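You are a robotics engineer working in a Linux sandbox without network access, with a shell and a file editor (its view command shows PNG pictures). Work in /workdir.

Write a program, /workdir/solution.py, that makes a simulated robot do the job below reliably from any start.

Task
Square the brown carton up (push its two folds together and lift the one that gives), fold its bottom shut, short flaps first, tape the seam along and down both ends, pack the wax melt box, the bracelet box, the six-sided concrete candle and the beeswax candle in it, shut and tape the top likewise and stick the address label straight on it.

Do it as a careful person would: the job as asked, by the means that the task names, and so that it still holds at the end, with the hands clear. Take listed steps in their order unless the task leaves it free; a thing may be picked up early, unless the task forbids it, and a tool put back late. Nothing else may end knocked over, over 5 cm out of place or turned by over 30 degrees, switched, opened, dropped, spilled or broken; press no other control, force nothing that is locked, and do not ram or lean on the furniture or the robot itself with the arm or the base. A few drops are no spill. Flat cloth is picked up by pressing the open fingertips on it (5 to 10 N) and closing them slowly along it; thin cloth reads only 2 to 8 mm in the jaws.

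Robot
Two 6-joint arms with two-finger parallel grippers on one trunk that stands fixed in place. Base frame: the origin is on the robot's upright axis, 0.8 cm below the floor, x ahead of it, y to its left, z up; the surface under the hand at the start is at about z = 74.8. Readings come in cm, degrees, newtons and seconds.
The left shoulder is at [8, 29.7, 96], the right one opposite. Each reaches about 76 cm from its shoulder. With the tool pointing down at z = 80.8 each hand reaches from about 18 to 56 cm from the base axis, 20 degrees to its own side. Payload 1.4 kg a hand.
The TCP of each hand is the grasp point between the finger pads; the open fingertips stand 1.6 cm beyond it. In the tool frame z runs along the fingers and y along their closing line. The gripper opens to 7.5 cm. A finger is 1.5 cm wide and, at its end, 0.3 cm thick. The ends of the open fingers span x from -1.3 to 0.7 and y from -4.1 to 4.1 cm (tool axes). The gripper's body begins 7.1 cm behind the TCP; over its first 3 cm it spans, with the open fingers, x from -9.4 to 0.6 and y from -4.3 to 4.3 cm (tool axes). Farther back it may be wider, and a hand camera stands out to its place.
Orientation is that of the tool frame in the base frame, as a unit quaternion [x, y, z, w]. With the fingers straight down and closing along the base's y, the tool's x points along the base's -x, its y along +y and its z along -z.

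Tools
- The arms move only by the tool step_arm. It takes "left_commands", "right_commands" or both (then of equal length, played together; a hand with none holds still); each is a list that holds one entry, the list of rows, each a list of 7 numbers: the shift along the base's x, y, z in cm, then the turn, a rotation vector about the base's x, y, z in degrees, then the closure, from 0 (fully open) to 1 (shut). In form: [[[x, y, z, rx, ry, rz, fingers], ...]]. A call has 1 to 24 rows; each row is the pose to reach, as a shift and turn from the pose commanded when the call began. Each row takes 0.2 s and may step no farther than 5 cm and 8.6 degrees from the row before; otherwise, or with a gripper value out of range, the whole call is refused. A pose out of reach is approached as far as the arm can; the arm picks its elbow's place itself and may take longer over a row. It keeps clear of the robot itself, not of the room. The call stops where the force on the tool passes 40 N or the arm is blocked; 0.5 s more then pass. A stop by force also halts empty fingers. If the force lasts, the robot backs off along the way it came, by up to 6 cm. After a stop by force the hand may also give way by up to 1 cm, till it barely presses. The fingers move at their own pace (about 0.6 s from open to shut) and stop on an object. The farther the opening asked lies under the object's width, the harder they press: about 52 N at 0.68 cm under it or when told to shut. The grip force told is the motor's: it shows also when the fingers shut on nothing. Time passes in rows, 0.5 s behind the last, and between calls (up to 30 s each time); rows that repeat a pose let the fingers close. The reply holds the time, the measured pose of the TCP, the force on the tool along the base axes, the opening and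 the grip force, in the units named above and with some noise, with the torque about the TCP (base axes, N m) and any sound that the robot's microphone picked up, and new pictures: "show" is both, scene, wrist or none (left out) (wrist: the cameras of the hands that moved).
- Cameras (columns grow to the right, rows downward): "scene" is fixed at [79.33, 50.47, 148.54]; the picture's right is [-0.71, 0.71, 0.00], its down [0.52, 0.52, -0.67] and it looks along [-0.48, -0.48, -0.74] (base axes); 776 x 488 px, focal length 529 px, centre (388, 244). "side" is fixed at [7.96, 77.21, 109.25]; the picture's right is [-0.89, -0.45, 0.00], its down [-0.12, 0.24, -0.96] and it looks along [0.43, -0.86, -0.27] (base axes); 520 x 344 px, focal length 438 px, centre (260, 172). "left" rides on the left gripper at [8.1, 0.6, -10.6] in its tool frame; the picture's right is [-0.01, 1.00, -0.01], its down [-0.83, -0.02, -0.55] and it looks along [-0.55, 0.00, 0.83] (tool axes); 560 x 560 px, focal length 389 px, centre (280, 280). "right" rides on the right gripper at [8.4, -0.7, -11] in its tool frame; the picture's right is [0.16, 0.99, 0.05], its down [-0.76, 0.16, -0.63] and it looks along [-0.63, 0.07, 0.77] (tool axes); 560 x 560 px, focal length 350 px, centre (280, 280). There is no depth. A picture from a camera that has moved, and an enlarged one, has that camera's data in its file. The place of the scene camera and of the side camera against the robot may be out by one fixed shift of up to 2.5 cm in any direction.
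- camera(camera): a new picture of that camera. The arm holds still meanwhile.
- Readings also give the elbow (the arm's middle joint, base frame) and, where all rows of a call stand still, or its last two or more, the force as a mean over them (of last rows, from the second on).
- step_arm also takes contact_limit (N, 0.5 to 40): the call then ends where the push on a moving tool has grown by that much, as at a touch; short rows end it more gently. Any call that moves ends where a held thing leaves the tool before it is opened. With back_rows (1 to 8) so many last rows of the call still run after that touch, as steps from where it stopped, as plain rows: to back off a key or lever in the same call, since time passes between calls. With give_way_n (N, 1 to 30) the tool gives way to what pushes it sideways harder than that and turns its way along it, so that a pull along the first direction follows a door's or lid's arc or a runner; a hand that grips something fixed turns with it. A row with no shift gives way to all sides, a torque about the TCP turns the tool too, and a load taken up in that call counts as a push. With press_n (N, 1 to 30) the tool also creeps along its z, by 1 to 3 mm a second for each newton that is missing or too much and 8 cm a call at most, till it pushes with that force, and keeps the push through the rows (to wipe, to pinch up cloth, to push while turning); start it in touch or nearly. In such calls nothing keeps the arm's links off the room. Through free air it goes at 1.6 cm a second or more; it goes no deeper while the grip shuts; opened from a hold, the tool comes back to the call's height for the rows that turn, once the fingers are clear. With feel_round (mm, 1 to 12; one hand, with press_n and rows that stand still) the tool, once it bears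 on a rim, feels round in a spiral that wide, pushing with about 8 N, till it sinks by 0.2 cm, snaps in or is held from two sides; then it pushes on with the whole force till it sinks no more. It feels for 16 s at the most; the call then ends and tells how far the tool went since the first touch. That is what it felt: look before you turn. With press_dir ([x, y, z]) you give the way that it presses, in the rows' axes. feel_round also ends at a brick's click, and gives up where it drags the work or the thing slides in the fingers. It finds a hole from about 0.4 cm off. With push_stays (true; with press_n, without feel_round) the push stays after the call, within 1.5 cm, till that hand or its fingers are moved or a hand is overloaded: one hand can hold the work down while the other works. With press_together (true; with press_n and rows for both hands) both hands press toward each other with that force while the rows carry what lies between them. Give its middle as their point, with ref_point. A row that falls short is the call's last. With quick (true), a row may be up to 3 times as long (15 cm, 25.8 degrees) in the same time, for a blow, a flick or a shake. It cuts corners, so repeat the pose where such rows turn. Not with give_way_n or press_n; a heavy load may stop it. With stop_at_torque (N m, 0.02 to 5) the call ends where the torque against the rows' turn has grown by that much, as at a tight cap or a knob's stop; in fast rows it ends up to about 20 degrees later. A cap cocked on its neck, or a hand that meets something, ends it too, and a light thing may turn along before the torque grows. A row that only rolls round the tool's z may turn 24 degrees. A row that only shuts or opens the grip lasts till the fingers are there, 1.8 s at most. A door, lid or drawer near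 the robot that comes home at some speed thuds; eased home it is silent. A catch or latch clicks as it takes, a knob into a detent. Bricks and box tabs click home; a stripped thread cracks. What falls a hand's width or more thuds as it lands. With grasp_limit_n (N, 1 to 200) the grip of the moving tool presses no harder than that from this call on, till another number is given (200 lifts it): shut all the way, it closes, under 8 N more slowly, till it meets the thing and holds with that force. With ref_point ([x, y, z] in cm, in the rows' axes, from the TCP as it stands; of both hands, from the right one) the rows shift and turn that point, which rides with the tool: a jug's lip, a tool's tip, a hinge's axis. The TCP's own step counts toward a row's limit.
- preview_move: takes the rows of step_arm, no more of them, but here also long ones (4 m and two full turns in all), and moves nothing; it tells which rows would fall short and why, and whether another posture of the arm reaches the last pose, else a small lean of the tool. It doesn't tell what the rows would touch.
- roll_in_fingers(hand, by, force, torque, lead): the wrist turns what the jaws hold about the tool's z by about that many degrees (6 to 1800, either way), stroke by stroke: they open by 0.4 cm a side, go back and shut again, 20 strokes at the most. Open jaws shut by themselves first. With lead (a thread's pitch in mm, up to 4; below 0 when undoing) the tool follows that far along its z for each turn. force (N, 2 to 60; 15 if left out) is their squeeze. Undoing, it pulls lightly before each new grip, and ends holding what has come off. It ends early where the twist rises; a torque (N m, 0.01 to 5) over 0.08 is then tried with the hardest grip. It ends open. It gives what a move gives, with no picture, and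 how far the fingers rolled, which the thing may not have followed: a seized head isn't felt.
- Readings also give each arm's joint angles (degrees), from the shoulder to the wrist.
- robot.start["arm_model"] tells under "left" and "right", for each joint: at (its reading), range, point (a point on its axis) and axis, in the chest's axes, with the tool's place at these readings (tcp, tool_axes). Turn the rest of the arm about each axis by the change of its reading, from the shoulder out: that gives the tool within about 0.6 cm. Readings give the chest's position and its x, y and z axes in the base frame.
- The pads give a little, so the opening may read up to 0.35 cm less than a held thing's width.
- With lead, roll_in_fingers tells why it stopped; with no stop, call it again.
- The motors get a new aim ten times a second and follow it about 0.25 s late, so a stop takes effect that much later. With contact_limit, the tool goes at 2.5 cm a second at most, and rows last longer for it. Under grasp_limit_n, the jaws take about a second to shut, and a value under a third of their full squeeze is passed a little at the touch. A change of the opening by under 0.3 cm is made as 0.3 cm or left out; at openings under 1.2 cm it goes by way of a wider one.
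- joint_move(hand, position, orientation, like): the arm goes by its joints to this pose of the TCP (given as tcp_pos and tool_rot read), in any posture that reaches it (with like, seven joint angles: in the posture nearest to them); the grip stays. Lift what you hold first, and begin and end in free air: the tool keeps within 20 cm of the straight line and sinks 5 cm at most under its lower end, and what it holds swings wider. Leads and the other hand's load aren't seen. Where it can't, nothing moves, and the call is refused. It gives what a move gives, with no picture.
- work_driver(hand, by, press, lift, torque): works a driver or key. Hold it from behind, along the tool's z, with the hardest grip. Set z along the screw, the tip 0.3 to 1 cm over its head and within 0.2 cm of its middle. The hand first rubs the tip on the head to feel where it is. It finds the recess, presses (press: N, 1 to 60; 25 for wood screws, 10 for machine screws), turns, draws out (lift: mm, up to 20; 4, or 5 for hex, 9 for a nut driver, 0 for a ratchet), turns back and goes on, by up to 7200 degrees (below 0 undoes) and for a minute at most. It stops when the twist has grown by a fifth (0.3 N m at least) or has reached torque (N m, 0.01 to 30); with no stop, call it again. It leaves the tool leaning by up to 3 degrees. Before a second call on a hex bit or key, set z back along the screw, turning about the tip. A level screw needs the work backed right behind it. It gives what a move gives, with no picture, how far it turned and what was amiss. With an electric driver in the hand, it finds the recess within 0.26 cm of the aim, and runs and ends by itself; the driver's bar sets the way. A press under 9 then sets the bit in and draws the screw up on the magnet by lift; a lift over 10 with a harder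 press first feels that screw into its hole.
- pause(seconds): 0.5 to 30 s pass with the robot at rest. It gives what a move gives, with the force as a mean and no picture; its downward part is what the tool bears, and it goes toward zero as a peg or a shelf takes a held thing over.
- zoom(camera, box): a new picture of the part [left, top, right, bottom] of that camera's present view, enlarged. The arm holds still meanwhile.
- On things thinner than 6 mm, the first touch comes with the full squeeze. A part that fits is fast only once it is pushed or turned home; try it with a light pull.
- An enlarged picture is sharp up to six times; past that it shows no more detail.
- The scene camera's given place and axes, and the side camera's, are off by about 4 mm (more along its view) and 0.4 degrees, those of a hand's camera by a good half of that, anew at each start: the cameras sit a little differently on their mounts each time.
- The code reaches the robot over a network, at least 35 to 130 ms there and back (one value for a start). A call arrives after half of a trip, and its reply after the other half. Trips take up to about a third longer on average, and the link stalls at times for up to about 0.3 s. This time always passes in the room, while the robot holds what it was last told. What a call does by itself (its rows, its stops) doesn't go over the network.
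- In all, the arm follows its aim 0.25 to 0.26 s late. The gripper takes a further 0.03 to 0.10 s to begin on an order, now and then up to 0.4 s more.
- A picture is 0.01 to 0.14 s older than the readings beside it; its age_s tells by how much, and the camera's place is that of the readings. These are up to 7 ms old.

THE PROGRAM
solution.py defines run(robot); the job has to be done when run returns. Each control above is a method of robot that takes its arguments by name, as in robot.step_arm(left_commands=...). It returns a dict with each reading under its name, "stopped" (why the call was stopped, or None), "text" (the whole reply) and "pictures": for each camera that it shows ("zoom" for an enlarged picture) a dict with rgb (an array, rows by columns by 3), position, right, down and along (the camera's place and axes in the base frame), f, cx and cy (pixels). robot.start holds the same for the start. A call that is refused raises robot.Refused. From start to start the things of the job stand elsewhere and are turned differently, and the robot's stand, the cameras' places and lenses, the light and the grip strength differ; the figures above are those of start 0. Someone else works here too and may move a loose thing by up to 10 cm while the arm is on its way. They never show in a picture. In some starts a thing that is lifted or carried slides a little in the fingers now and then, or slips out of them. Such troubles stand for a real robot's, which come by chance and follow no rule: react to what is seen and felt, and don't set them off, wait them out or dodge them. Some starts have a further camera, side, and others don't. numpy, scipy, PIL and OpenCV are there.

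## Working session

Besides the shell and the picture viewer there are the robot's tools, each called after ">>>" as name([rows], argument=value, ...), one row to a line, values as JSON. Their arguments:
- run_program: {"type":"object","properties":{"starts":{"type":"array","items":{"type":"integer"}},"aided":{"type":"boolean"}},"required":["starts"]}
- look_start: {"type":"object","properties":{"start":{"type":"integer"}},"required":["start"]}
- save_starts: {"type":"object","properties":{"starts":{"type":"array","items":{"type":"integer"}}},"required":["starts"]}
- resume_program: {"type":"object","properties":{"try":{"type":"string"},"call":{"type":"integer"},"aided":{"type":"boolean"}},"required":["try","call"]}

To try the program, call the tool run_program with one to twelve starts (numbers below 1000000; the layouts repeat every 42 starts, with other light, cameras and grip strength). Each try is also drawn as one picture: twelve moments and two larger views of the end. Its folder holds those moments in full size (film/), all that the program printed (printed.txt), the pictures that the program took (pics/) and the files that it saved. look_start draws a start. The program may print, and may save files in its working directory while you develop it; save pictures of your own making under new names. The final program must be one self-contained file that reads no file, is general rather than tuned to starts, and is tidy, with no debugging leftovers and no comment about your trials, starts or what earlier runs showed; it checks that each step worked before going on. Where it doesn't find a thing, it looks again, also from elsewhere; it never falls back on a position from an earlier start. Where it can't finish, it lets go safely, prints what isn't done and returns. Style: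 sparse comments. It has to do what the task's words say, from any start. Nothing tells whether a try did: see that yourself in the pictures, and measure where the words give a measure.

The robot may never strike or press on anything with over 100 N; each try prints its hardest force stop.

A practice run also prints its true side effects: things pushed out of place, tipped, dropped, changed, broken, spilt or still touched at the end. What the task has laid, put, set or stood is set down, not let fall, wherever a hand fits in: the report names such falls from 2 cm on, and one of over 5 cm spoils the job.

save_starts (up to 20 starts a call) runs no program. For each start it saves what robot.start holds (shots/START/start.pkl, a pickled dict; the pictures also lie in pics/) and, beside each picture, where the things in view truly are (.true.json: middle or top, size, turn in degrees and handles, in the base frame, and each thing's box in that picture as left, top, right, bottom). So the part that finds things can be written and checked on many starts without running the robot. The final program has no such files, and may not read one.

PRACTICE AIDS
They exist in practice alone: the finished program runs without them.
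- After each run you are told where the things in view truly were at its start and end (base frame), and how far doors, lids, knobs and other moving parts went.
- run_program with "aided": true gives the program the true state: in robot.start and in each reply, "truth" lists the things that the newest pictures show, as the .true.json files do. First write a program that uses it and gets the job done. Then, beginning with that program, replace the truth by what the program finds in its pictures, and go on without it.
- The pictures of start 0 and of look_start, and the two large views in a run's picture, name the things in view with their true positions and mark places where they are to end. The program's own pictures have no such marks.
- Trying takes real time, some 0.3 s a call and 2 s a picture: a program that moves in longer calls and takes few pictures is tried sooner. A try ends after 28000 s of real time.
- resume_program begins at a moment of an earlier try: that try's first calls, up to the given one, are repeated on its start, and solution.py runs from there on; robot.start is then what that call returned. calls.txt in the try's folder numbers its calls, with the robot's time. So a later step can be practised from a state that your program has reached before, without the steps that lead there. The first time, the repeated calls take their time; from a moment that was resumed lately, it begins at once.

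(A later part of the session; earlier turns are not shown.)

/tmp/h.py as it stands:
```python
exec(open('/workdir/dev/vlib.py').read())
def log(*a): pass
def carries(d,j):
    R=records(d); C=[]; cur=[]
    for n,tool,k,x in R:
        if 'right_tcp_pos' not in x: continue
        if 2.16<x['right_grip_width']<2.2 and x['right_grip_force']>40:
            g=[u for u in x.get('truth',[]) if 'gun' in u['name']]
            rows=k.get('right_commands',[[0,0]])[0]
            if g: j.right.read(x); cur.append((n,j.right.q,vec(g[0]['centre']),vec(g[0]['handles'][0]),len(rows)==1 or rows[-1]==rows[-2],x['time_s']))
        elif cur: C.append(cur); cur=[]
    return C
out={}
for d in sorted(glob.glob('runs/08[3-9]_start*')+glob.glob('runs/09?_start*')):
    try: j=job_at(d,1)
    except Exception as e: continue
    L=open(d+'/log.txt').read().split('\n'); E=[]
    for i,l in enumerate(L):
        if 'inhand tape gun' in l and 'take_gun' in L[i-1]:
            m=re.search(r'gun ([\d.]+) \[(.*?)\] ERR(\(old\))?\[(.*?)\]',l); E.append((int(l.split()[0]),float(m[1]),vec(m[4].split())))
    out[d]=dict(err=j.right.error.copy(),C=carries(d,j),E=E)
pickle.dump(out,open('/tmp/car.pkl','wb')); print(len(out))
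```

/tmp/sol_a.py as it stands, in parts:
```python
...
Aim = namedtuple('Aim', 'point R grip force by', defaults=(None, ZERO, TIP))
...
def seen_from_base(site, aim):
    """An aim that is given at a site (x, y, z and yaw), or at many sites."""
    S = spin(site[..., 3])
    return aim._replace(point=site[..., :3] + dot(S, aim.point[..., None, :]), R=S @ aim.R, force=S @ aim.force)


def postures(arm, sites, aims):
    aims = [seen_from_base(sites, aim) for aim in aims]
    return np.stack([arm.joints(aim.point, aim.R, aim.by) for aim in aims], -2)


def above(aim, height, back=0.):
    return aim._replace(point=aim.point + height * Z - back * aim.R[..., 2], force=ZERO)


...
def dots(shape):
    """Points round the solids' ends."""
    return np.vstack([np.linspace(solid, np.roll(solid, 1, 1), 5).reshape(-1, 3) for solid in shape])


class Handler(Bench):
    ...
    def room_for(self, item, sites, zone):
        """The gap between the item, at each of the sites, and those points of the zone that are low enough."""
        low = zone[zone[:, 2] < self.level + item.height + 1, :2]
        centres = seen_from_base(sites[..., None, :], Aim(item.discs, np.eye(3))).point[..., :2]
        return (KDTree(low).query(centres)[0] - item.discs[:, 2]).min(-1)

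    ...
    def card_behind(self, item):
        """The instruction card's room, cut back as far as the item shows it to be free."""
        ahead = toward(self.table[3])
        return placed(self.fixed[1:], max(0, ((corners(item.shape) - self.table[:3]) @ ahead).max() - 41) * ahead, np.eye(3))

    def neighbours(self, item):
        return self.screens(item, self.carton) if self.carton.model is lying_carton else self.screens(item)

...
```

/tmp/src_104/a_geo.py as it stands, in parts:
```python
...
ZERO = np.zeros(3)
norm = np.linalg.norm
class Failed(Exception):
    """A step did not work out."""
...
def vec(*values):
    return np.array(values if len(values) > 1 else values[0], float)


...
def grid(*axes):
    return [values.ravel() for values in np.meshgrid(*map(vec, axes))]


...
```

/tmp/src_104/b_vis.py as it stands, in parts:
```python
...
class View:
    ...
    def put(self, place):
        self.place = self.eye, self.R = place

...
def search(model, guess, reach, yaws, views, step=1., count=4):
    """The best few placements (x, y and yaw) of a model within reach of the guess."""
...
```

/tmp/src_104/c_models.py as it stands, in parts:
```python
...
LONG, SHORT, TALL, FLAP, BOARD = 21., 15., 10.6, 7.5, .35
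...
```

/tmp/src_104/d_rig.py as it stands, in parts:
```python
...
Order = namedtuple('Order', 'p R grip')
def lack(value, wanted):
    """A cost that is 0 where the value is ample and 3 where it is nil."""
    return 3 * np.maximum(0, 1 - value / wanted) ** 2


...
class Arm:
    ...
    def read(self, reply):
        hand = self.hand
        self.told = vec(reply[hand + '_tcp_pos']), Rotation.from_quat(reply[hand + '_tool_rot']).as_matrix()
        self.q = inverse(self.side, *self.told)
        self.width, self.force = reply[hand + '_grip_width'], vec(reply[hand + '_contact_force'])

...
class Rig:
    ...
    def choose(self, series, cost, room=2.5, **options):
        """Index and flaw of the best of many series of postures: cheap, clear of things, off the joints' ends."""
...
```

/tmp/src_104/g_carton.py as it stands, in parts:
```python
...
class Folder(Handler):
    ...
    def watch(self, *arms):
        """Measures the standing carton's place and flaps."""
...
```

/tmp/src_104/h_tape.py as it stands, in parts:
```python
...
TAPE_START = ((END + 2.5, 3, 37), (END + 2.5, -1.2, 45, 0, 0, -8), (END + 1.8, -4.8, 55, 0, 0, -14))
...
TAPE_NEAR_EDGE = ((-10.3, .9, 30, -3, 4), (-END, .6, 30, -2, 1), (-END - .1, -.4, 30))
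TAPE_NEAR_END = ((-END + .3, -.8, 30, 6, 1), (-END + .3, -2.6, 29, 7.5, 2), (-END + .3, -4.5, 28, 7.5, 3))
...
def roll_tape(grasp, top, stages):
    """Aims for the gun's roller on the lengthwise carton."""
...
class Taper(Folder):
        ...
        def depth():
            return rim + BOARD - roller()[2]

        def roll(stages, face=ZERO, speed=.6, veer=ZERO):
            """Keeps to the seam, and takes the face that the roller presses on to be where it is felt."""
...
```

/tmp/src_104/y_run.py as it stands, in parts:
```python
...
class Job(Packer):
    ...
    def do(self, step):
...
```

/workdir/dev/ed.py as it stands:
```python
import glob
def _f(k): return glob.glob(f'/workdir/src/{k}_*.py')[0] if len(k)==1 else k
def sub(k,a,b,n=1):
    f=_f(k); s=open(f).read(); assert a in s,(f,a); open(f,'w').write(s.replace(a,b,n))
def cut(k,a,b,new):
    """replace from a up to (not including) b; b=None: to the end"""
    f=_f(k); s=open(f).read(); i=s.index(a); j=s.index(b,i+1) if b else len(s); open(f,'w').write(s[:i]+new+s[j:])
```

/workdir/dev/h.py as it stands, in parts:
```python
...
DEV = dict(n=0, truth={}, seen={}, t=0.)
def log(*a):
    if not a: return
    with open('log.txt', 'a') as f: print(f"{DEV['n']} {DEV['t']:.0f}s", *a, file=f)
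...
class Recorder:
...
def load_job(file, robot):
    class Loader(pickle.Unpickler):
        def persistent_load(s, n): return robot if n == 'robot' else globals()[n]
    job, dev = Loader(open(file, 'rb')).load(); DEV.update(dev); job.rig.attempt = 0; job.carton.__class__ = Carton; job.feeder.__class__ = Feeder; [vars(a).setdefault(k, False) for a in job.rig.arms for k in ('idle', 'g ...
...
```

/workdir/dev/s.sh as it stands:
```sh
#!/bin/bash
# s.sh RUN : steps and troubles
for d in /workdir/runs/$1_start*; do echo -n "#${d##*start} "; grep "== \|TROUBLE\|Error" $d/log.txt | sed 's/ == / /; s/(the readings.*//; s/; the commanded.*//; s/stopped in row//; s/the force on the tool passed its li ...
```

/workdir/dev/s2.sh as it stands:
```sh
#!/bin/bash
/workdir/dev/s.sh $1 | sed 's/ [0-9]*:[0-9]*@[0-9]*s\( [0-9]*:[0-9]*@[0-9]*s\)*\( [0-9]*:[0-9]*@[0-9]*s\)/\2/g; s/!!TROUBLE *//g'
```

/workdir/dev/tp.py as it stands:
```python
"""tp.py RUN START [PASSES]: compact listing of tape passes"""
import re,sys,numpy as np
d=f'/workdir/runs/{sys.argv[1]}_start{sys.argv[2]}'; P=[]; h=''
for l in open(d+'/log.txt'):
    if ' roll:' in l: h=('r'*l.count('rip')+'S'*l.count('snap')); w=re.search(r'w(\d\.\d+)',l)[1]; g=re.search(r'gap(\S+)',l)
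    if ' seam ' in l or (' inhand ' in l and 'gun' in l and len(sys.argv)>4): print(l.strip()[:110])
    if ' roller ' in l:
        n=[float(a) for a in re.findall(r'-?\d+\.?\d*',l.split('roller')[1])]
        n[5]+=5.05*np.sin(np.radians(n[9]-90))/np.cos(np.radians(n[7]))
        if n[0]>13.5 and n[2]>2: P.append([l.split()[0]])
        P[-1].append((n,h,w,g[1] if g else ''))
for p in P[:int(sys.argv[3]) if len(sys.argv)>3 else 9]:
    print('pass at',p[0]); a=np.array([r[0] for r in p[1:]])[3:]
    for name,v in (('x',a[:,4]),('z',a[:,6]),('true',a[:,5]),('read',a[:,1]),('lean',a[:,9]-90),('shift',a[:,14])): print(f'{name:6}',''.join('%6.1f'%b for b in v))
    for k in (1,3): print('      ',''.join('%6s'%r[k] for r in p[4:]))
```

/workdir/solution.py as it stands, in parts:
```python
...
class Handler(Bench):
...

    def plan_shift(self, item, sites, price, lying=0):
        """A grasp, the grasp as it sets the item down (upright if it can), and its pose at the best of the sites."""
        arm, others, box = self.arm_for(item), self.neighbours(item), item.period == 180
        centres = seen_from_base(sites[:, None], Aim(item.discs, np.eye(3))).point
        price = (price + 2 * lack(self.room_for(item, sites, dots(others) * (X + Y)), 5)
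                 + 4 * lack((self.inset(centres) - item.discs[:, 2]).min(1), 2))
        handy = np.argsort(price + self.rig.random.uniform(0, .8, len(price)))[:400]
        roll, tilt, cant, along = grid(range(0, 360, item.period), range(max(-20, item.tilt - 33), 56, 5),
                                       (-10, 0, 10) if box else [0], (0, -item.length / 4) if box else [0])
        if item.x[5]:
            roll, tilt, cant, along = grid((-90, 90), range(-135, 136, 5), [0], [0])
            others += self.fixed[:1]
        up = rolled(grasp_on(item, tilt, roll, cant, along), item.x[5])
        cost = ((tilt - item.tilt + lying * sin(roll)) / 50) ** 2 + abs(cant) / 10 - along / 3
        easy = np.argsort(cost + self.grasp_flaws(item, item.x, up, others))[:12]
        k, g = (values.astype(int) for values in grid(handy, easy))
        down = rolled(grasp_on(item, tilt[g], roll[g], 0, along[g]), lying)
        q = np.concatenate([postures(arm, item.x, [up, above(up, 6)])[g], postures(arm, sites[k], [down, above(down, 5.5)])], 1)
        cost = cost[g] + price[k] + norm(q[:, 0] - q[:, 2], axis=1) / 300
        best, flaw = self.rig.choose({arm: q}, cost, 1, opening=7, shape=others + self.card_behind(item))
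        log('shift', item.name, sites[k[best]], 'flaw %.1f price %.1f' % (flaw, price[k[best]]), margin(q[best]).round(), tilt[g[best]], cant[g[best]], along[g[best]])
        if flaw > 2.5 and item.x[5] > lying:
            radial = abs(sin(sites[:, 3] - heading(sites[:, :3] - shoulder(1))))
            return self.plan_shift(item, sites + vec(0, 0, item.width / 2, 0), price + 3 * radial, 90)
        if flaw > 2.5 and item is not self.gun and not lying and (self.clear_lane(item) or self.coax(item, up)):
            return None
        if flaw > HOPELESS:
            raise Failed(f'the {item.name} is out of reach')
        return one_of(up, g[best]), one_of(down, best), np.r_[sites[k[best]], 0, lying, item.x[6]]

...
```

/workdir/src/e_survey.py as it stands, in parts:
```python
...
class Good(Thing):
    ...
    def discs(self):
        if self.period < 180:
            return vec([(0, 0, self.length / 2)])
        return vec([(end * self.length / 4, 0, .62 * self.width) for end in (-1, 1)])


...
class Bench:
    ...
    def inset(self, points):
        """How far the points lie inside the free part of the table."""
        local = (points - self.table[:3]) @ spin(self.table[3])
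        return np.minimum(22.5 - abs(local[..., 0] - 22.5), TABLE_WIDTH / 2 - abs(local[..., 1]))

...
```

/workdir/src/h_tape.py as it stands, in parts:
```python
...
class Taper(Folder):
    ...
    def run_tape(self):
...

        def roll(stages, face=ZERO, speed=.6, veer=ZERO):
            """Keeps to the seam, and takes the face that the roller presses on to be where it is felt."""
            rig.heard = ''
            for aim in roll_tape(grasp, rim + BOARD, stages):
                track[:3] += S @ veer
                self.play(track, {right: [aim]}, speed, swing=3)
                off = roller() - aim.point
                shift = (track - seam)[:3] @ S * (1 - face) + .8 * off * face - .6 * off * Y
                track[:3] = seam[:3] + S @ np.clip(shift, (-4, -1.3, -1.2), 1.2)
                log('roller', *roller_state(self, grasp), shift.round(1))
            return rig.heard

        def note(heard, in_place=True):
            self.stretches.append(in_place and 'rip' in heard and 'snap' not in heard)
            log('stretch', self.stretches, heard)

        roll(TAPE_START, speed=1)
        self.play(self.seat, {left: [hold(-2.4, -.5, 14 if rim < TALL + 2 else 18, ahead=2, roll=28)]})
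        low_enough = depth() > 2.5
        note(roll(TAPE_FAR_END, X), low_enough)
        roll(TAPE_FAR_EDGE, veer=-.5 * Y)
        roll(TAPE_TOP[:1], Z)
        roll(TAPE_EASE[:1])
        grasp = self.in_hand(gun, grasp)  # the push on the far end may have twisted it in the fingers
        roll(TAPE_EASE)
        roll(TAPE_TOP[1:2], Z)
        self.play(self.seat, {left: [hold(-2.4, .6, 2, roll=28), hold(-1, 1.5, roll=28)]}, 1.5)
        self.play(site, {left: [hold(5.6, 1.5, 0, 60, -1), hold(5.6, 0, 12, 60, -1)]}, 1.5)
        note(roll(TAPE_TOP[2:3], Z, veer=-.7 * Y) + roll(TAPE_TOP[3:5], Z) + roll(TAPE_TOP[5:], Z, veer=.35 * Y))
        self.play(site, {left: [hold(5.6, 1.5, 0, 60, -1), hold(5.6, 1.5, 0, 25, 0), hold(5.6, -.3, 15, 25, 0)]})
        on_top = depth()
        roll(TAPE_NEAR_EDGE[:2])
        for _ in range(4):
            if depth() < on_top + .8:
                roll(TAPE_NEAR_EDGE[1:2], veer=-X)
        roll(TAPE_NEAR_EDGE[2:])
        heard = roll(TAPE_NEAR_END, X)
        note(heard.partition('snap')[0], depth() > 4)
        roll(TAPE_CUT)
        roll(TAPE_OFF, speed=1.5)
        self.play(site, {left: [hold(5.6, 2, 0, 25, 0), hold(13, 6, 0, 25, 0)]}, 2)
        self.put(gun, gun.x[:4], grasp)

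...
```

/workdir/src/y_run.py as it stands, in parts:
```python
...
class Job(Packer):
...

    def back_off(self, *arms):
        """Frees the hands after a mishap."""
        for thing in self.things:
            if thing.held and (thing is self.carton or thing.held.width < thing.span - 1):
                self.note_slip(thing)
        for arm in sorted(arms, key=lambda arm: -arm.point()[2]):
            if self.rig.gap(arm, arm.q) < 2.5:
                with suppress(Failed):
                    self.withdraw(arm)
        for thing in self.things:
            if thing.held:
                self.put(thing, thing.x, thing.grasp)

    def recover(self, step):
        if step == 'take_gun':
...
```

```bash
cd /workdir && cat > /tmp/ne.py <<'E'
import re,sys,glob,numpy as np
A=[]
for d in sorted(sum((glob.glob(f'/workdir/runs/{r}_*') for r in sys.argv[1:]),[])):
    try: lines=open(d+'/log.txt').read().splitlines()
    except Exception: continue
    H=[]; step=0
    for l in lines:
        m=re.search(r'== (\d+)',l)
        if m: step=int(m[1])
        if ' roller ' in l:
            H.append([float(a) for a in re.findall(r'-?\d+\.?\d*',l.split('roller')[1])])
        if re.search(r'stretch \[[\w.]+, [\w.]+\]',l): k=len(H)
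        m=re.search(r'stretch \[([\w.]+), ([\w.]+), ([\w.]+)\](.*)',l)
        if m and len(H[-1])>10:
            a=np.array(H[k-1:]); ok='True' in m[3]
            A.append((step,ok,len(a),*a[-4:,6],*(a[-4:,2]-a[0,2]),a[-3,3],a[1,6]))
            if not ok or a[-3,6]>-.7: print(d[-12:],step,ok,'true z',a[:,6],'x',a[-4:,4],'read dz',(a[-4:,2]-a[0,2]).round(1),m[4])
A=np.array(A,float)
for s in (7,14):
    B=A[(A[:,0]==s)&(A[:,1]==1)]; print(s,len(B)); print(np.percentile(B[:,2:],[0,5,50,95,100],axis=0).round(1))
E
python3 /tmp/ne.py 09? 10?
```

```text
090_start130 14 False true z [ 0.8  1.  -0.8 -1.3 -1.9 -3.9 -6. ] x [-12.3 -12.1 -12.  -12. ] read dz [-1.7 -2.  -4.1 -6.2]  
090_start137 7 False true z [ 0.8  0.7 -1.  -1.4 -2.1 -4.1 -6.3] x [-12.6 -12.2 -12.2 -12.2] read dz [-1.8 -2.1 -4.  -6.1]  
092_start148 14 False true z [ 1.   0.9 -0.8 -1.1 -1.7 -3.8 -6.1] x [-12.1 -12.  -12.  -12. ] read dz [-1.6 -1.9 -3.9 -6.1]  
092_start153 7 False true z [ 0.8  0.7  0.9  0.7 -1.4 -1.9 -2.2 -4.4 -6.8] x [-12.9 -12.3 -12.2 -12.3] read dz [-1.6 -1.5 -3.6 -6. ]  
092_start153 7 False true z [ 0.8  0.9  1.  -1.1 -1.5 -2.  -4.  -6.1] x [-13.1 -12.6 -12.6 -12.5] read dz [-1.8 -1.9 -3.8 -6. ]  
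092_start153 7 False true z [ 0.8  0.8  0.7  0.8  0.8 -1.1 -1.8 -1.4 -3.8 -6.2] x [-14.  -12.7 -12.6 -12.6] read dz [-1.9 -1.1 -3.5 -5.9]  
092_start156 7 False true z [1.4 0.4 0.3 0.3 0.3 0.3 0.3 0.3 0.3 0.3 0.3] x [6.2 6.2 6.2 6.2] read dz [3.1 4.8 3.3 0.9]  
099_start153 7 False true z [ 0.7  0.7  0.7  0.7 -1.1 -1.9 -2.4 -4.6 -6.8] x [-12.4 -12.1 -12.1 -12.1] read dz [-1.9 -2.1 -4.2 -6.4]  
099_start153 7 True true z [ 0.9  0.8  0.8  1.   0.1 -0.9 -1.7 -0.4 -3.4 -5.7] x [-14.1 -12.  -12.1 -12.2] read dz [-1.8 -0.5 -3.3 -5.5]  rip
099_start153 7 False true z [ 0.8  1.   0.9  1.  -1.  -1.5 -2.2 -3.7 -5.9] x [-12.7 -12.3 -12.1 -12.3] read dz [-1.7 -2.  -3.7 -5.8]  
108_start205 7 False true z [ 0.6 -2.4 -1.5 -1.1  0.5  0.7  0.6] x [-13.3 -11.   -8.   -6.6] read dz [-1.6  0.1  0.  -0.2]  rip
108_start205 7 True true z [ 0.7  0.1 -1.2 -1.  -0.4 -2.6 -5.1] x [-12.8 -12.1 -12.1 -12.2] read dz [-1.6 -1.  -3.3 -5.7]  rip
108_start205 7 True true z [ 0.7  0.3 -1.4 -0.5 -0.6 -2.9 -5.5] x [-12.6 -12.1 -12.2 -12.3] read dz [-1.2 -1.2 -3.3 -5.9]  riprip
7 82
[[ 7.  -1.8 -2.3 -4.4 -6.7 -2.  -2.1 -4.1 -6.5 26.  -3.1]
 [ 7.  -1.7 -2.  -4.1 -6.3 -1.9 -1.9 -4.  -6.3 28.   0. ]
 [ 7.  -1.4 -1.5 -3.7 -6.  -1.8 -1.7 -3.8 -6.1 29.   0.8]
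 [ 9.  -1.1 -1.1 -3.3 -5.7 -1.6 -1.3 -3.4 -5.9 30.   0.9]
 [10.  -0.5 -0.4 -2.6 -5.1 -1.2 -0.5 -3.3 -5.5 35.   1. ]]
14 74
[[ 7.  -1.9 -2.3 -4.3 -6.8 -1.9 -1.9 -4.2 -6.6 28.  -2.4]
 [ 7.  -1.6 -1.8 -4.1 -6.4 -1.9 -1.9 -4.  -6.3 29.  -1.4]
 [ 7.  -1.3 -1.5 -3.7 -6.  -1.7 -1.6 -3.8 -6.1 29.   0.8]
 [ 7.  -1.1 -1.2 -3.5 -5.8 -1.6 -1.4 -3.6 -5.9 30.   1. ]
 [ 8.  -0.8 -0.7 -3.3 -5.4 -1.5 -1.2 -3.5 -5.9 31.   1. ]]
```

```bash
cd /workdir && grep -n "def watch(" -B1 -A48 src/g_carton.py; awk '$1>=294 && $1<=308' runs/108_start205/log.txt | cut -c1-190
```

```text
313-
314:    def watch(self, *arms):
315-        """Measures the standing carton's place and flaps."""
316-        carton, rig = self.carton, self.rig
317-        target, best = carton.x[:3] + rim_height(carton.x) * Z, Fit(0, None, None)
318-        views = [rig.look(arm, target, 32, 50) for arm in arms] + [rig.scene(carton.middle, 22)]
319-        spread, enough = (TAPED_SPREAD, .32) if self.taped else (STANDING_SPREAD, .4)
320-        loose = range(4) if arms and not self.taped else ()
321-
322-        def with_flaps(found):
323-            _, x, places = found
324-            for view, place in zip(views, places):
325-                view.eye, view.R = place
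326-            for flap in loose:
327-                options = [np.r_[x[:5 + flap], angle, x[6 + flap:]] for angle in np.r_[x[5 + flap], -72:110:5]]
328-                x = max(options, key=lambda x: flap_evidence(x, flap, views) - min(abs(x - carton.x)[5 + flap], 30) / 600)
329-            return fit(standing_carton, x, spread, views, .6)
330-
331-        for reach, yaws in ((0, ()), (14, range(-24, 25, 6)), (21, range(-90, 90, 8))):
332-            guesses = search(standing_carton, carton.x, reach, yaws, views, 1.5, 3) if reach else [carton.x]
333-            rough = best_fit(standing_carton, guesses, spread, views, window=1.5)
334-            found = with_flaps(rough)
335-            if abs(found.x - rough.x)[[LEFT_FLAP, RIGHT_FLAP]].max() > 30:  # the cameras were fitted to a wrong flap
336-                found = with_flaps(found)
337-            log('watch', round(found.evidence, 2), found.x.round(1), miss(carton, found.x), flaps())
338-            best = max(best, found, key=lambda found: found.evidence)
339-            if best.evidence > enough + .07:
340-                break
341-        if best.evidence < enough:
342-            raise Failed('the carton is not standing as it should')
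343-        carton.x = best.x
344-        return views
345-
346-    def bend_short_flaps(self, furthest, seconds):
347-        carton, arms = self.carton, self.rig.arms
348-        rim, paths = rim_height(carton.x) - BOARD, {}
349-        for arm, flap in zip(arms, (FAR_FLAP, NEAR_FLAP)):
350-            angle, push = carton.x[flap], partial(push_short_flap, arm.side, rim)
351-            self.go(arm, carton.x, push(angle - 25, 0, 9.5))
352-            paths[arm] = [push(angle - 14, 0, 6.5)] + [push(a, min(6, (a - angle) / 12), np.interp(a, (40, 110), (5.5, 4.3)))
353-                                                       for a in np.linspace(angle, furthest, 9)]
354-        self.play(carton.x, paths, .8)
355-        self.rig.wait(seconds)
356-        back = ((.8 * furthest, 3, 4.3), (.57 * furthest, 0, 4.5), (25, 0, 8))
357-        self.play(carton.x, {arm: [push_short_flap(arm.side, rim, *stage) for stage in back] for arm in arms})
358-        carton.x[[NEAR_FLAP, FAR_FLAP]] = .61 * furthest
359-        self.watch(*arms)
360-        return carton.x[[NEAR_FLAP, FAR_FLAP]].min()
361-
362-    def fold_short_flaps(self):
294 586s   run_tape:2024 L[42.7  6.8 98. ] F[ 6 -3  1] w0.00 m28  C[45.4, 2.9, 87.0] y-147 t91 w90/90 B97,96,91,90 T-,-,0,- 
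296 596s   put:1308 R[ 63.  -28.2  80. ] F[ 9  2 -6] w2.18 m11  C[45.8, 3.6, 87.0] y-142 t90 w-/90 B97,96,91,90 T-,-,-,6 snap
298 596s inhand tape gun 0.61 [-0.2  0.1  0.1  0.1 -0.8  1.6] ERR[-0.3 -0.1  0.2] -35
299 599s   put:1310 R[ 62.5 -28.8  75.3] F[-13  -3  -1] w2.18 m28  C[45.8, 3.6, 87.0] y-142 t90 w90/- B97,96,91,90 T-,-,-,6 
300 600s   release:1244 R[ 63.5 -29.3  75.9] F[-4 -1 -1] w4.99 m28  C[45.8, 3.6, 87.0] y-142 t90 w90/- B97,96,91,90 T-,-,-,6 
301 602s   put:1312 R[ 62.7 -29.   80.1] F[-4 -1 -1] w4.99 m25  C[45.8, 3.6, 87.0] y-142 t90 w90/- B97,96,91,90 T-,-,-,6 
301 602s !!TROUBLE the tape did not run off in one piece
302 604s   withdraw:2432 R[ 62.7 -28.9  88.6] F[ 0 -1 -3] w4.99 m8  C[45.8, 3.6, 87.0] y-142 t90 w90/90 B97,96,91,90 T-,-,-,- 
303 606s   look:866 L[ 45.6   4.3 105. ] F[-6  6 -5] w0.00 m20  C[45.8, 3.6, 87.0] y-142 t90 w90/90 B97,96,91,90 T-,-,-,- 
305 610s   look:866 R[ 45.8 -14.5 104.7] F[ 9 -2  2] w4.99 m10  C[45.8, 3.6, 87.0] y-142 t90 w90/90 B97,96,91,90 T-,-0,0,- 
307 610s watch 0.49 [50.3 -2.6 73.9 38.  88.8 90.  90.  90.  90.   0. ] ERR[-0.1 -0.  -0.3] 0 C[45.8, 3.6, 87.0] y-142 t90 w90/90 B97,96,91,90 T-,-0,0,-
307 610s strip 0.7932042382170258 [ 0.16 -0.2   0.  ] -0.004187166611750115
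308 614s   prepare_to_tape_again:2060 L[50.5 -5.2 93.9] F[0 0 2] w0.00 m31  C[45.8, 3.6, 87.0] y-142 t90 w90/90 B97,96,91,90 T-,-0,-,6 
```

```bash
cd /workdir && cp -r src /tmp/src_105 && cat > /tmp/e2.py <<'E'
exec(open('/workdir/dev/ed.py').read())
sub('h','''        def roll(stages, face=ZERO, speed=.6, veer=ZERO):''','''        def roll(stages, face=ZERO, speed=.6, veer=ZERO, lower=0.):''')
sub('h','''            for aim in roll_tape(grasp, rim + BOARD, stages):
                track''','''            for aim in roll_tape(grasp, rim + BOARD - lower, stages):
                track''')
sub('h','''        roll(TAPE_START, speed=1)
''','''        def round_near_edge():
            """Goes in lower if the taut tape draws the roller back onto the top."""
            on_top = depth()
            roll(TAPE_NEAR_EDGE[:1])
            for lower in (0, 1.2, 2.4):
                for tries in range(5):
                    roll(TAPE_NEAR_EDGE[1:2], veer=-X * (tries > 0))
                    if depth() > on_top + .8:
                        break
                roll(TAPE_NEAR_EDGE[2:], lower=lower)
                heard = roll(TAPE_NEAR_END[:1], X, lower=lower)
                if depth() > on_top + .4:
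                    break
            return heard

        roll(TAPE_START, speed=1)
''')
sub('h','''        on_top = depth()
        roll(TAPE_NEAR_EDGE[:2])
        for _ in range(4):
            if depth() < on_top + .8:
                roll(TAPE_NEAR_EDGE[1:2], veer=-X)
        roll(TAPE_NEAR_EDGE[2:])
        heard = roll(TAPE_NEAR_END, X)
''','''        heard = round_near_edge() + roll(TAPE_NEAR_END[1:], X)
''')
sub('f','''    def plan_shift(self, item, sites, price, lying=0):''','''    def crowding(self, item, sites):
        """How far the sites lack room beside other things and inside the table's edge."""
        centres = seen_from_base(sites[:, None], Aim(item.discs, np.eye(3))).point
        return (2 * lack(self.room_for(item, sites, dots(self.neighbours(item)) * (X + Y)), 5)
                + 4 * lack((self.inset(centres) - item.discs[:, 2]).min(1), 2))

    def free_site(self, item):
        """A place for the held item near the one that it came from."""
        arm, moves = item.held, np.stack(grid(range(-18, 19, 2), range(-18, 19, 2), [0], range(-60, 61, 15)), -1)
        sites = item.x[:4] + moves
        cost = norm(moves / vec(8, 8, 1, 40), axis=1) + self.crowding(item, sites)
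        best, flaw = self.rig.choose({arm: postures(arm, sites, [item.grasp, above(item.grasp, 5)])}, cost, 1,
                                     shape=self.neighbours(item) + self.card_behind(item), alone=True)
        log('free site', moves[best], flaw, cost[best])
        return sites[best]

    def plan_shift(self, item, sites, price, lying=0):''')
sub('f','''        centres = seen_from_base(sites[:, None], Aim(item.discs, np.eye(3))).point
        price = (price + 2 * lack(self.room_for(item, sites, dots(others) * (X + Y)), 5)
                 + 4 * lack((self.inset(centres) - item.discs[:, 2]).min(1), 2))
''','''        price = price + self.crowding(item, sites)
''')
sub('y','''            if thing.held:
                self.put(thing, thing.x, thing.grasp)
''','''            if thing.held:
                moved = self.carton_has_moved(*(arm for arm in arms if arm is not thing.held))
                self.put(thing, self.free_site(thing) if moved else thing.x, thing.grasp)
''')
sub('y','''    def back_off(self, *arms):''','''    def carton_has_moved(self, *arms):
        before = self.carton.x
        if self.carton.model is standing_carton:
            with suppress(Failed):
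                self.watch(*arms)
        return norm((self.carton.x - before)[:4] / vec(2, 2, 2, 8)) > 1

    def back_off(self, *arms):''')
E
python3 /tmp/e2.py; cat dev/tidy.py | head -60; cat dev/b.sh
```

```text
import ast
s=open('/workdir/solution.py').read(); L=s.split('\n')
for f in ast.walk(ast.parse(s)):
    if isinstance(f,ast.FunctionDef):
        names=[n for n in ast.walk(f) if isinstance(n,ast.Name)]
        loaded={n.id for n in names if isinstance(n.ctx,ast.Load)}
        for n in names:
            if isinstance(n.ctx,ast.Store) and n.id not in loaded and n.id!='_':
                if n.id=='flaw': L[n.lineno-1]=L[n.lineno-1].replace('best, flaw','best, _')
                else: print('unused',f.name,n.id,n.lineno)
        for a in f.args.args:
            if a.arg not in loaded and a.arg!='self': print('unused arg',f.name,a.arg)
s='\n'.join(L); open('/workdir/solution.py','w').write(s)
import re
for n in set(re.findall(r'(?:def|class) (\w+)',s))|set(re.findall(r'^([A-Z_]+) =',s,re.M)):
    if len(re.findall(r'\b'+n+r'\b',s))<2: print('unused name',n)
print('longest',max(map(len,L)))
#!/bin/bash
# b.sh LAST : dev build; b.sh final : clean build
cd /workdir; cat src/[a-z]_*.py > solution.py
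if [ "$1" = final ]; then sed -i '/^ *log(.*)$/d' solution.py; python3 dev/tidy.py; else cat dev/h.py $2 >> solution.py; echo "LAST = ${1:-99}" >> solution.py; fi
python3 -m py_compile solution.py; python3 -m pyflakes solution.py 2>/dev/null | grep -v "imported but\|redefinition"; wc -l solution.py
```

```bash
cd /workdir && diff -r /tmp/src_105 src | grep -c '^[<>]'; dev/b.sh 7
```

```text
57
2615 solution.py
```

>>> resume_program(try="108_start205", call=256, aided=true)

```text
start 205: the program ran to its end; ended at 615 s after 55 calls; force stops 0; side effects: none; picture: runs/109_start205/film.png
truly, at the start (base frame, cm): brown carton middle [40.6, 17.0, 74.3], turned -68.0 degrees; wax melt box middle [55.2, 40.1, 75.3], turned -46.0 degrees; brown carton inside top [36.2, 15.2, 81.9], turned -68.0 degrees; bracelet box middle [62.7, 21.3, 75.5], turned -123.0 degrees; six-sided concrete candle middle [34.0, 37.9, 76.3], turned -145.0 degrees; beeswax candle middle [58.6, 55.0, 78.0], turned 22.0 degrees; address label middle [48.4, -36.8, 81.6], turned -90.0 degrees; brown carton back bottom flap middle [37.8, -0.3, 75.2], turned to 0.0 degrees (shut 90.0, open 0.0); brown carton right bottom flap middle [39.3, -3.0, 74.5], turned to -0.0 degrees (shut 90.0, open 0.0); brown carton front bottom flap middle [32.2, 13.6, 74.3], turned to 0.0 degrees (shut 90.0, open 0.0); brown carton left bottom flap middle [31.4, 16.5, 74.9], turned to 0.0 degrees (shut 90.0, open 0.0); brown carton back wall middle [46.3, 3.1, 75.2], turned to 178.0 degrees (shut 90.0, open 0.0); brown carton right wall middle [47.4, 0.3, 74.5], turned to 2.0 degrees (shut 90.0, open 0.0); brown carton left wall middle [39.5, 19.8, 74.9], turned to 2.0 degrees (shut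 90.0, open 0.0); brown carton left top flap middle [47.6, 23.1, 74.9], turned to 0.0 degrees (shut 90.0, open 0.0); brown carton front top flap middle [49.1, 20.5, 74.3], turned to 0.0 degrees (shut 90.0, open 0.0)
truly, at the end (base frame, cm): brown carton middle [45.4, 3.1, 87.0], turned -146.0 degrees; wax melt box middle [55.2, 40.1, 75.3], turned -46.0 degrees; brown carton inside top [49.6, -3.3, 91.7], turned -146.0 degrees; bracelet box middle [35.6, 57.2, 75.5], turned -46.0 degrees; six-sided concrete candle middle [34.0, 37.9, 76.3], turned -145.0 degrees; beeswax candle middle [47.5, 49.5, 78.0], turned 25.0 degrees; address label middle [48.4, -36.8, 81.6], turned -90.0 degrees; brown carton right bottom flap middle [43.9, -7.2, 91.5], turned to 96.6 degrees (shut 90.0, open 0.0); brown carton front bottom flap middle [47.5, -0.1, 92.2], turned to 90.8 degrees (shut 90.0, open 0.0); brown carton back bottom flap middle [51.7, -6.6, 92.2], turned to 90.7 degrees (shut 90.0, open 0.0); brown carton right wall middle [40.7, -9.2, 87.0], turned to 89.6 degrees (shut 90.0, open 0.0); brown carton left bottom flap middle [55.3, 0.5, 91.4], turned to 97.7 degrees (shut 90.0, open 0.0); brown carton back wall middle [53.8, -9.7, 87.0], turned to 90.4 degrees (shut 90.0, open 0.0); brown carton left wall middle [58.5, 2.6, 87.0], turned to 89.6 degrees (shut 90.0, open 0.0); brown carton right top flap middle [40.7, -9.2, 78.2], turned to -0.0 degrees (shut 90.0, open 0.0); brown carton front top flap middle [45.4, 3.1, 77.8], turned to 0.5 degrees (shut 90.0, open 0.0)
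truly, parts that move: brown carton back bottom flap turns from 90 (shut) to 0 (open) degrees: 0 at the start, -12.8 to 91 on the way, 90.7 at the end; brown carton right bottom flap turns from 90 (shut) to 0 (open) degrees: -0 at the start, -0 to 154.7 on the way, 96.6 at the end; brown carton front bottom flap turns from 90 (shut) to 0 (open) degrees: 0 at the start, -8.3 to 90.9 on the way, 90.8 at the end; brown carton left bottom flap turns from 90 (shut) to 0 (open) degrees: 0 at the start, 0 to 155.4 on the way, 97.7 at the end; brown carton back wall turns from 90 (shut) to 0 (open) degrees: 178 at the start, 46.9 to 178 on the way, 90.4 at the end; brown carton right wall turns from 90 (shut) to 0 (open) degrees: 2 at the start, 2 to 133.1 on the way, 89.6 at the end; brown carton left wall turns from 90 (shut) to 0 (open) degrees: 2 at the start, 2 to 133.1 on the way, 89.6 at the end; brown carton left top flap turns from 90 (shut) to 0 (open) degrees: 0 at the start, 0 to 1.6 on the way, 1.3 at the end
cpu 7 s, 236 MB
```

```bash
cd /workdir && dev/s2.sh 109; python3 dev/tp.py 109 205 3; grep "stretch\|strip" runs/109_start205/log.txt | cut -c1-150; sed -n 38,61p dev/h.py
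```

```text
#205 7:256@517s 
257 517s seam 0.7 [0.28 0.41 0.  ]
pass at 258
x        12.8  12.3  12.2  11.2   9.8   8.2   7.3   7.5   7.6   7.2   7.8   4.3   0.9  -3.2  -6.5  -9.7  -9.9 -13.4 -14.4 -13.5 -11.0 -11.7 -13.1 -12.6 -12.2 -12.3 -12.1 -12.3 -12.3 -12.6 -16.0
z        -5.0  -3.7  -1.3   0.2   1.2   1.1   1.1   1.9   2.4   2.2   0.7   0.7   0.7   0.7   0.8   0.8   0.6  -2.3  -1.7  -1.2   0.5   0.0  -0.7  -2.5  -2.5  -3.6  -5.7  -5.8  -5.8  -5.7  -6.6
true      0.1  -0.5  -0.4   0.2   0.2   0.1   0.0  -0.9  -0.2   0.0   0.4  -0.4  -0.2  -0.1  -0.4  -0.4  -0.3   0.4   0.3   0.4  -0.5   1.5   0.7   0.5   0.3   0.6   0.5   0.9   1.2   1.0   0.5
read      1.1  -0.0  -0.0   0.5   0.4   0.1   0.1  -0.6   0.1   0.4   0.6   0.2   0.5   0.5   0.4   0.5   0.7   0.4   0.2   0.2  -0.7   1.6   0.6   0.3  -0.0   0.2   0.1   0.3   0.5   0.7   0.1
lean      0.0   0.0  -1.0   1.0   2.0   3.0   2.0   0.0   0.0   0.0   1.0   2.0   2.0   2.0   1.0   0.0   0.0  -1.0  -2.0  -2.0  -4.0   1.0   0.0  -1.0  -2.0  -2.0  -3.0  -2.0  -1.0  -1.0  -2.0
shift    -0.4  -0.1   0.1  -0.4  -0.9  -1.2  -1.1  -0.5  -0.3  -0.2  -0.3  -0.9  -0.9  -1.0  -0.6  -0.3  -0.1  -0.1   0.0   0.2   0.8   0.1  -0.0   0.0   0.3   0.4   0.6   0.7   0.6   0.4   0.6
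                  r     r     r           r                                   r     r     r     r     r                                                     r           r           S            
                                  2.6   0.7  -0.9   0.0   0.0  -0.1  -1.0   1.7  -0.3  -0.0   2.6                                                                                 2.4   1.1      
264 528s stretch [True] riprip
282 562s stretch [True, True] ripripripriprip
293 581s stretch [True, True, True] riprip
310 613s strip 0.7540336134453781 [ 0.05 -0.16  0.  ] -0.04941584208520311
class Recorder:
    def __init__(s, robot): s.r, s.start, s.Refused = robot, robot.start, robot.Refused
    def __getattr__(s, tool):
        def call(**k):
            r = getattr(s.r, tool)(**k); DEV['n'] += 1; DEV['t'] = r.get('time_s', DEV['t'])
            for t in r.get('truth', []): DEV['truth'][t['name']] = t; DEV['seen'][t['name']] = DEV['n']
            slim = {**r, 'pictures': {c: {a: b for a, b in p.items() if a != 'rgb'} for c, p in r.get('pictures', {}).items()}}
            with open('rec.pkl', 'ab') as f: pickle.dump((DEV['n'], tool, k, slim), f)
            return r
        return call
_move = Rig.move
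def logged_move(self, paths, *a, **k):
    fr = [f for f in traceback.extract_stack() if f.name not in ('logged_move', 'travel', 'grip', 'go', 'play')]
    where = f'{fr[-1].name}:{fr[-1].lineno}'; h = len(self.heard)
    try: _move(self, paths, *a, **k)
    except Failed as e: where += f' !!STOP {e}'; raise
    finally:
        (c1, r1), (c2, r2) = (arm.balls() for arm in self.arms); gap = (cdist(c1, c2) - r2 - r1[:, None]).min()
        log(' ', where, *[f"{arm.hand[0].upper()}{arm.point().round(1)} F{arm.force.round().astype(int)} w{arm.width:.2f} m{min(margin(inverse(arm.side, *o[:2])) for o in paths[arm]):.0f}" for arm in paths], f'gap{gap:.1f}' if gap < 3 else '', flaps(), self.heard[h:])
Rig.move = logged_move
class Saver(pickle.Pickler):
    def persistent_id(s, o):
        if isinstance(o, Recorder): return 'robot'
        if callable(o) and globals().get(getattr(o, '__name__', '')) is o: return o.__name__
```

```bash
cd /workdir && cat > /tmp/x1.py <<'E'
def run(robot):
    robot = Recorder(robot)
    job = load_job(glob.glob('/workdir/runs/108_start205/ck_7_*')[0], robot)
    DEV['n'] = 365
    for a in job.rig.arms:
        a.read(robot.start); a.order = Order(*a.told, a.order.grip); a.adrift = True
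    job.stretches = [True, True, False]
    first = [1]
    tape = job.tape
    def once():
        if first: first.pop(); raise Failed('staged')
        tape()
    job.tape = once
    log('== 7 tape')
    job.do('tape')
    log('== 8 turn_over')
    job.do('turn_over')
E
dev/b.sh 8 /tmp/x1.py
```

```text
2632 solution.py
```

>>> resume_program(try="105_start205", call=365, aided=true)

```text
start 205: the program ran to its end; ended at 1366 s after 331 calls; force stops 2, the hardest at 59 N; side effects: none; picture: runs/110_start205/film.png
truly, at the start (base frame, cm): brown carton middle [40.6, 17.0, 74.3], turned -68.0 degrees; wax melt box middle [55.2, 40.1, 75.3], turned -46.0 degrees; brown carton inside top [36.2, 15.2, 81.9], turned -68.0 degrees; bracelet box middle [62.7, 21.3, 75.5], turned -123.0 degrees; six-sided concrete candle middle [34.0, 37.9, 76.3], turned -145.0 degrees; beeswax candle middle [58.6, 55.0, 78.0], turned 22.0 degrees; address label middle [48.4, -36.8, 81.6], turned -90.0 degrees; brown carton back bottom flap middle [37.8, -0.3, 75.2], turned to 0.0 degrees (shut 90.0, open 0.0); brown carton right bottom flap middle [39.3, -3.0, 74.5], turned to -0.0 degrees (shut 90.0, open 0.0); brown carton front bottom flap middle [32.2, 13.6, 74.3], turned to 0.0 degrees (shut 90.0, open 0.0); brown carton left bottom flap middle [31.4, 16.5, 74.9], turned to 0.0 degrees (shut 90.0, open 0.0); brown carton back wall middle [46.3, 3.1, 75.2], turned to 178.0 degrees (shut 90.0, open 0.0); brown carton right wall middle [47.4, 0.3, 74.5], turned to 2.0 degrees (shut 90.0, open 0.0); brown carton left wall middle [39.5, 19.8, 74.9], turned to 2.0 degrees (shut 90.0, open 0.0); brown carton left top flap middle [47.6, 23.1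, 74.9], turned to 0.0 degrees (shut 90.0, open 0.0); brown carton front top flap middle [49.1, 20.5, 74.3], turned to 0.0 degrees (shut 90.0, open 0.0)
truly, at the end (base frame, cm): brown carton middle [43.2, 7.7, 79.6], turned 6.0 degrees; wax melt box middle [55.2, 40.1, 75.3], turned -46.0 degrees; brown carton inside top [44.0, 0.0, 74.9], turned 6.0 degrees; bracelet box middle [35.7, 57.1, 75.5], turned -45.0 degrees; six-sided concrete candle middle [34.0, 37.9, 76.3], turned -145.0 degrees; beeswax candle middle [47.5, 49.5, 78.0], turned 30.0 degrees; address label middle [48.4, -36.8, 81.6], turned -90.0 degrees; brown carton front top flap middle [43.1, 8.3, 88.7], turned to -7.5 degrees (shut 90.0, open 0.0); brown carton back top flap middle [45.0, -6.9, 88.8], turned to 7.8 degrees (shut 90.0, open 0.0); brown carton left top flap middle [33.6, -0.9, 88.4], turned to 1.3 degrees (shut 90.0, open 0.0); brown carton left wall middle [33.5, -1.0, 79.6], turned to 89.0 degrees (shut 90.0, open 0.0); brown carton right top flap middle [54.8, 1.3, 88.4], turned to -1.3 degrees (shut 90.0, open 0.0); brown carton back wall middle [45.0, -7.6, 79.7], turned to 91.0 degrees (shut 90.0, open 0.0); brown carton front bottom flap middle [43.6, 3.9, 74.3], turned to 90.5 degrees (shut 90.0, open 0.0); brown carton left bottom flap middle [37.3, -0.6, 74.9], turned to 93.0 degrees (shut 90.0, open 0.0); brown carton right wall middle [54.7, 1.2, 79.6], turned to 89.0 degrees (shut 90.0, open 0.0)
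truly, parts that move: brown carton back bottom flap turns from 90 (shut) to 0 (open) degrees: 0 at the start, 0 to 89.6 on the way, 89.4 at the end; brown carton right bottom flap turns from 90 (shut) to 0 (open) degrees: -0 at the start, -0 to 94.2 on the way, 92 at the end; brown carton front bottom flap turns from 90 (shut) to 0 (open) degrees: 0 at the start, 0 to 90.6 on the way, 90.5 at the end; brown carton left bottom flap turns from 90 (shut) to 0 (open) degrees: 0 at the start, 0 to 96.3 on the way, 93 at the end; brown carton back wall turns from 90 (shut) to 0 (open) degrees: 178 at the start, 91 to 178 on the way, 91 at the end; brown carton right wall turns from 90 (shut) to 0 (open) degrees: 2 at the start, 2 to 89 on the way, 89 at the end; brown carton left wall turns from 90 (shut) to 0 (open) degrees: 2 at the start, 2 to 89.1 on the way, 89 at the end; brown carton left top flap turns from 90 (shut) to 0 (open) degrees: 0 at the start, 0 to 1.4 on the way, 1.3 at the end
```

```bash
cd /workdir && dev/s2.sh 110; head -32 runs/110_start205/log.txt | cut -c1-190;  grep "stretch\|strip" runs/110_start205/log.txt | cut -c1-150
```

```text
#205 7:365@517s [365 517s staged] [456 912s the tape did not run off in one piece] [508 1000s 9 (left hand):  40 N ] [594 1160s the tape did not run off in one piece] 8:676@1308s 
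365 517s == 7 tape
365 517s !!TROUBLE staged
366 753s   withdraw:2455 R[ 59.  -26.5  93.4] F[ 0 -2 -9] w2.18 m16  C[44.4, -4.4, 87.0] y-119 t90 w89/91 B96,94,91,90 T-,-,-,- 
368 756s   look:866 L[ 40.3   7.  103.9] F[ 4 -5  3] w0.00 m31  C[44.4, -4.4, 87.0] y-119 t90 w-/91 B96,94,91,90 T-,-,-,5 
370 756s watch 0.14 [ 49.7  -4.9  73.9  27.6  90.   85.4 107.8 -59.5  97.2   0. ] ERR[ 1.7  6.3 -0.3] -33 C[44.4, -4.4, 87.0] y-119 t90 w-/91 B96,94,91,90 T-,-,-,5
370 756s watch 0.49 [51.  -8.3 73.9 60.6 88.6 76.2 91.1 83.4 84.2  0. ] ERR[ 0.   0.  -0.3] -0 C[44.4, -4.4, 87.0] y-119 t90 w-/91 B96,94,91,90 T-,-,-,5
370 756s free site [-8.  6.  0. 45.] 1.154543692917424 4.2898998536045205
372 766s   put:1308 R[ 53.6 -26.3  80.5] F[0 0 1] w2.18 m19  C[44.4, -4.4, 87.0] y-119 t90 w-/91 B-,94,91,90 T-,-0,-,5 
374 766s inhand tape gun 0.57 [-0.4  0.5 -0.2  0.4 15.3  3.2] ERR[-0.3 -0.2  0.1] 9
375 769s   put:1310 R[ 54.  -26.5  75.6] F[0 1 0] w2.18 m23  C[44.4, -4.4, 87.0] y-119 t90 w-/91 B96,94,91,- T-,-0,-,5 
376 770s   release:1244 R[ 55.4 -26.5  77.2] F[-1  0  2] w4.99 m23  C[44.4, -4.0, 87.0] y-118 t90 w-/91 B-,94,91,90 T-,-0,-,5 
377 771s   put:1312 R[ 54.1 -26.6  80.8] F[ 5  0 -5] w4.99 m23  C[44.4, -4.0, 87.0] y-118 t90 w-/91 B-,94,91,90 T-,-0,-,5 
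378 773s   look:866 L[ 44.9   0.6 105. ] F[-6  7 -5] w0.00 m26  C[44.4, -4.0, 87.0] y-118 t90 w-/91 B96,94,91,- T-,-0,-,5 
381 780s   look:866 R[ 41.9 -14.6 105. ] F[ 2 -1 -2] w4.99 m20  C[44.4, -4.0, 87.0] y-118 t90 w89/91 B96,94,91,90 T-,-0,2,- 
383 780s watch 0.51 [51.  -7.7 73.9 61.9 88.6 90.  90.  90.  90.   0. ] ERR[-0.1  0.1 -0.3] -0 C[44.4, -4.0, 87.0] y-118 t90 w89/91 B96,94,91,90 T-,-0,2,-
383 780s strip 0.7426104770266316 [-0.1  -0.34  0.  ] 0.1833471420943269
384 783s   stand_by:813 R[ 28.  -42.2 101.3] F[ 4 -1  2] w4.99 m22  C[44.4, -4.0, 87.0] y-118 t90 w89/91 B96,94,91,90 T-,-0,2,- 
385 786s   prepare_to_tape_again:2083 L[ 52.4 -10.   93.9] F[0 1 2] w0.00 m38  C[44.9, -4.4, 87.0] y-118 t90 w89/91 B96,94,91,90 T-,-,1,8 
386 788s   look:866 R[ 50.3 -29.   91. ] F[-8  0 -2] w4.99 m22  C[44.9, -4.4, 87.0] y-118 t90 w89/91 B96,94,91,90 T-,-,-,8 
388 788s see tape gun 0.69 [ 58.83 -25.58  76.75 348.06   0.     0.     1.  ] ERR(old)[-0.3  0.  -0.2] -1
389 794s   pick:1264 R[ 53.3 -26.4  80.5] F[-2 -1  3] w4.99 m23  C[45.0, -4.4, 87.0] y-117 t90 w-/91 B96,94,91,90 T-,-0,-,- 
390 794s see tape gun 0.6 [ 58.89 -25.75  76.75 348.03   0.     0.     1.  ] ERR[-0.2 -0.2 -0.2] -1
390 794s see tape gun 0.65 [ 58.91 -25.7   76.75 348.06   0.     0.     1.  ] ERR[-0.2 -0.1 -0.2] -1
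391 797s   pick:1270 R[ 53.5 -26.4  74.9] F[-2  0  3] w4.99 m36  C[45.0, -4.4, 87.0] y-117 t90 w-/91 B96,94,91,90 T-,-0,-,- 
391 797s down 0.0037492608037439368
392 797s see tape gun 0.44 [ 59.05 -25.2   76.75 350.28   0.     0.     1.  ] ERR[-0.   0.4 -0.2] 1
393 799s   pick:1276 R[ 53.8 -26.4  80.9] F[ 0  0 -5] w4.99 m38  C[45.1, -4.3, 87.0] y-116 t90 w-/91 B96,94,91,90 T-,-0,-,- 
394 801s   look:866 R[ 51.9 -27.9  87.1] F[-8 -1 -2] w4.99 m42  C[45.1, -4.3, 87.0] y-116 t90 w89/91 B96,94,91,90 T-,-0,-,- 
396 801s see tape gun 0.66 [ 58.94 -25.53  76.75 348.16   0.     0.     1.  ] ERR(old)[-0.2  0.1 -0.2] -1
397 804s   pick:1264 R[ 53.6 -26.2  80.4] F[0 0 3] w4.99 m38  C[45.1, -4.3, 87.0] y-116 t90 w-/91 B96,94,91,90 T-,-0,-,- 
398 804s see tape gun 0.61 [ 58.99 -25.61  76.75 348.36   0.     0.     1.  ] ERR[-0.1 -0.  -0.2] -1
399 808s   pick:1270 R[ 53.6 -26.5  75. ] F[-1  0  2] w4.99 m36  C[45.1, -4.3, 87.0] y-116 t90 w-/91 B96,94,91,90 T-,-0,-,- 
383 780s strip 0.7426104770266316 [-0.1  -0.34  0.  ] 0.1833471420943269
415 834s stretch [True] rip
433 867s stretch [True, False] snap, riprip
444 886s stretch [True, False, False] 
462 920s strip 0.7542633053221287 [-0.03 -0.23  0.  ] -0.03429430693163482
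494 976s stretch [True] riprip
528 1032s strip 0.7866764096943125 [ 0.06 -0.19  0.  ] -0.2584726958657768
553 1081s stretch [False] 
571 1114s stretch [False, False] snap
582 1134s stretch [False, False, False] 
600 1167s strip 0.7638480392156861 [ 0.05 -0.2   0.  ] 0.2470140880121363
632 1228s stretch [True] rip
650 1260s stretch [True, True] ripriprip, ripriprip
659 1277s stretch [True, True, True] riprip
676 1308s strip 0.721396879919851 [ 0.01 -0.08  0.  ] 0.13042647365000448
```

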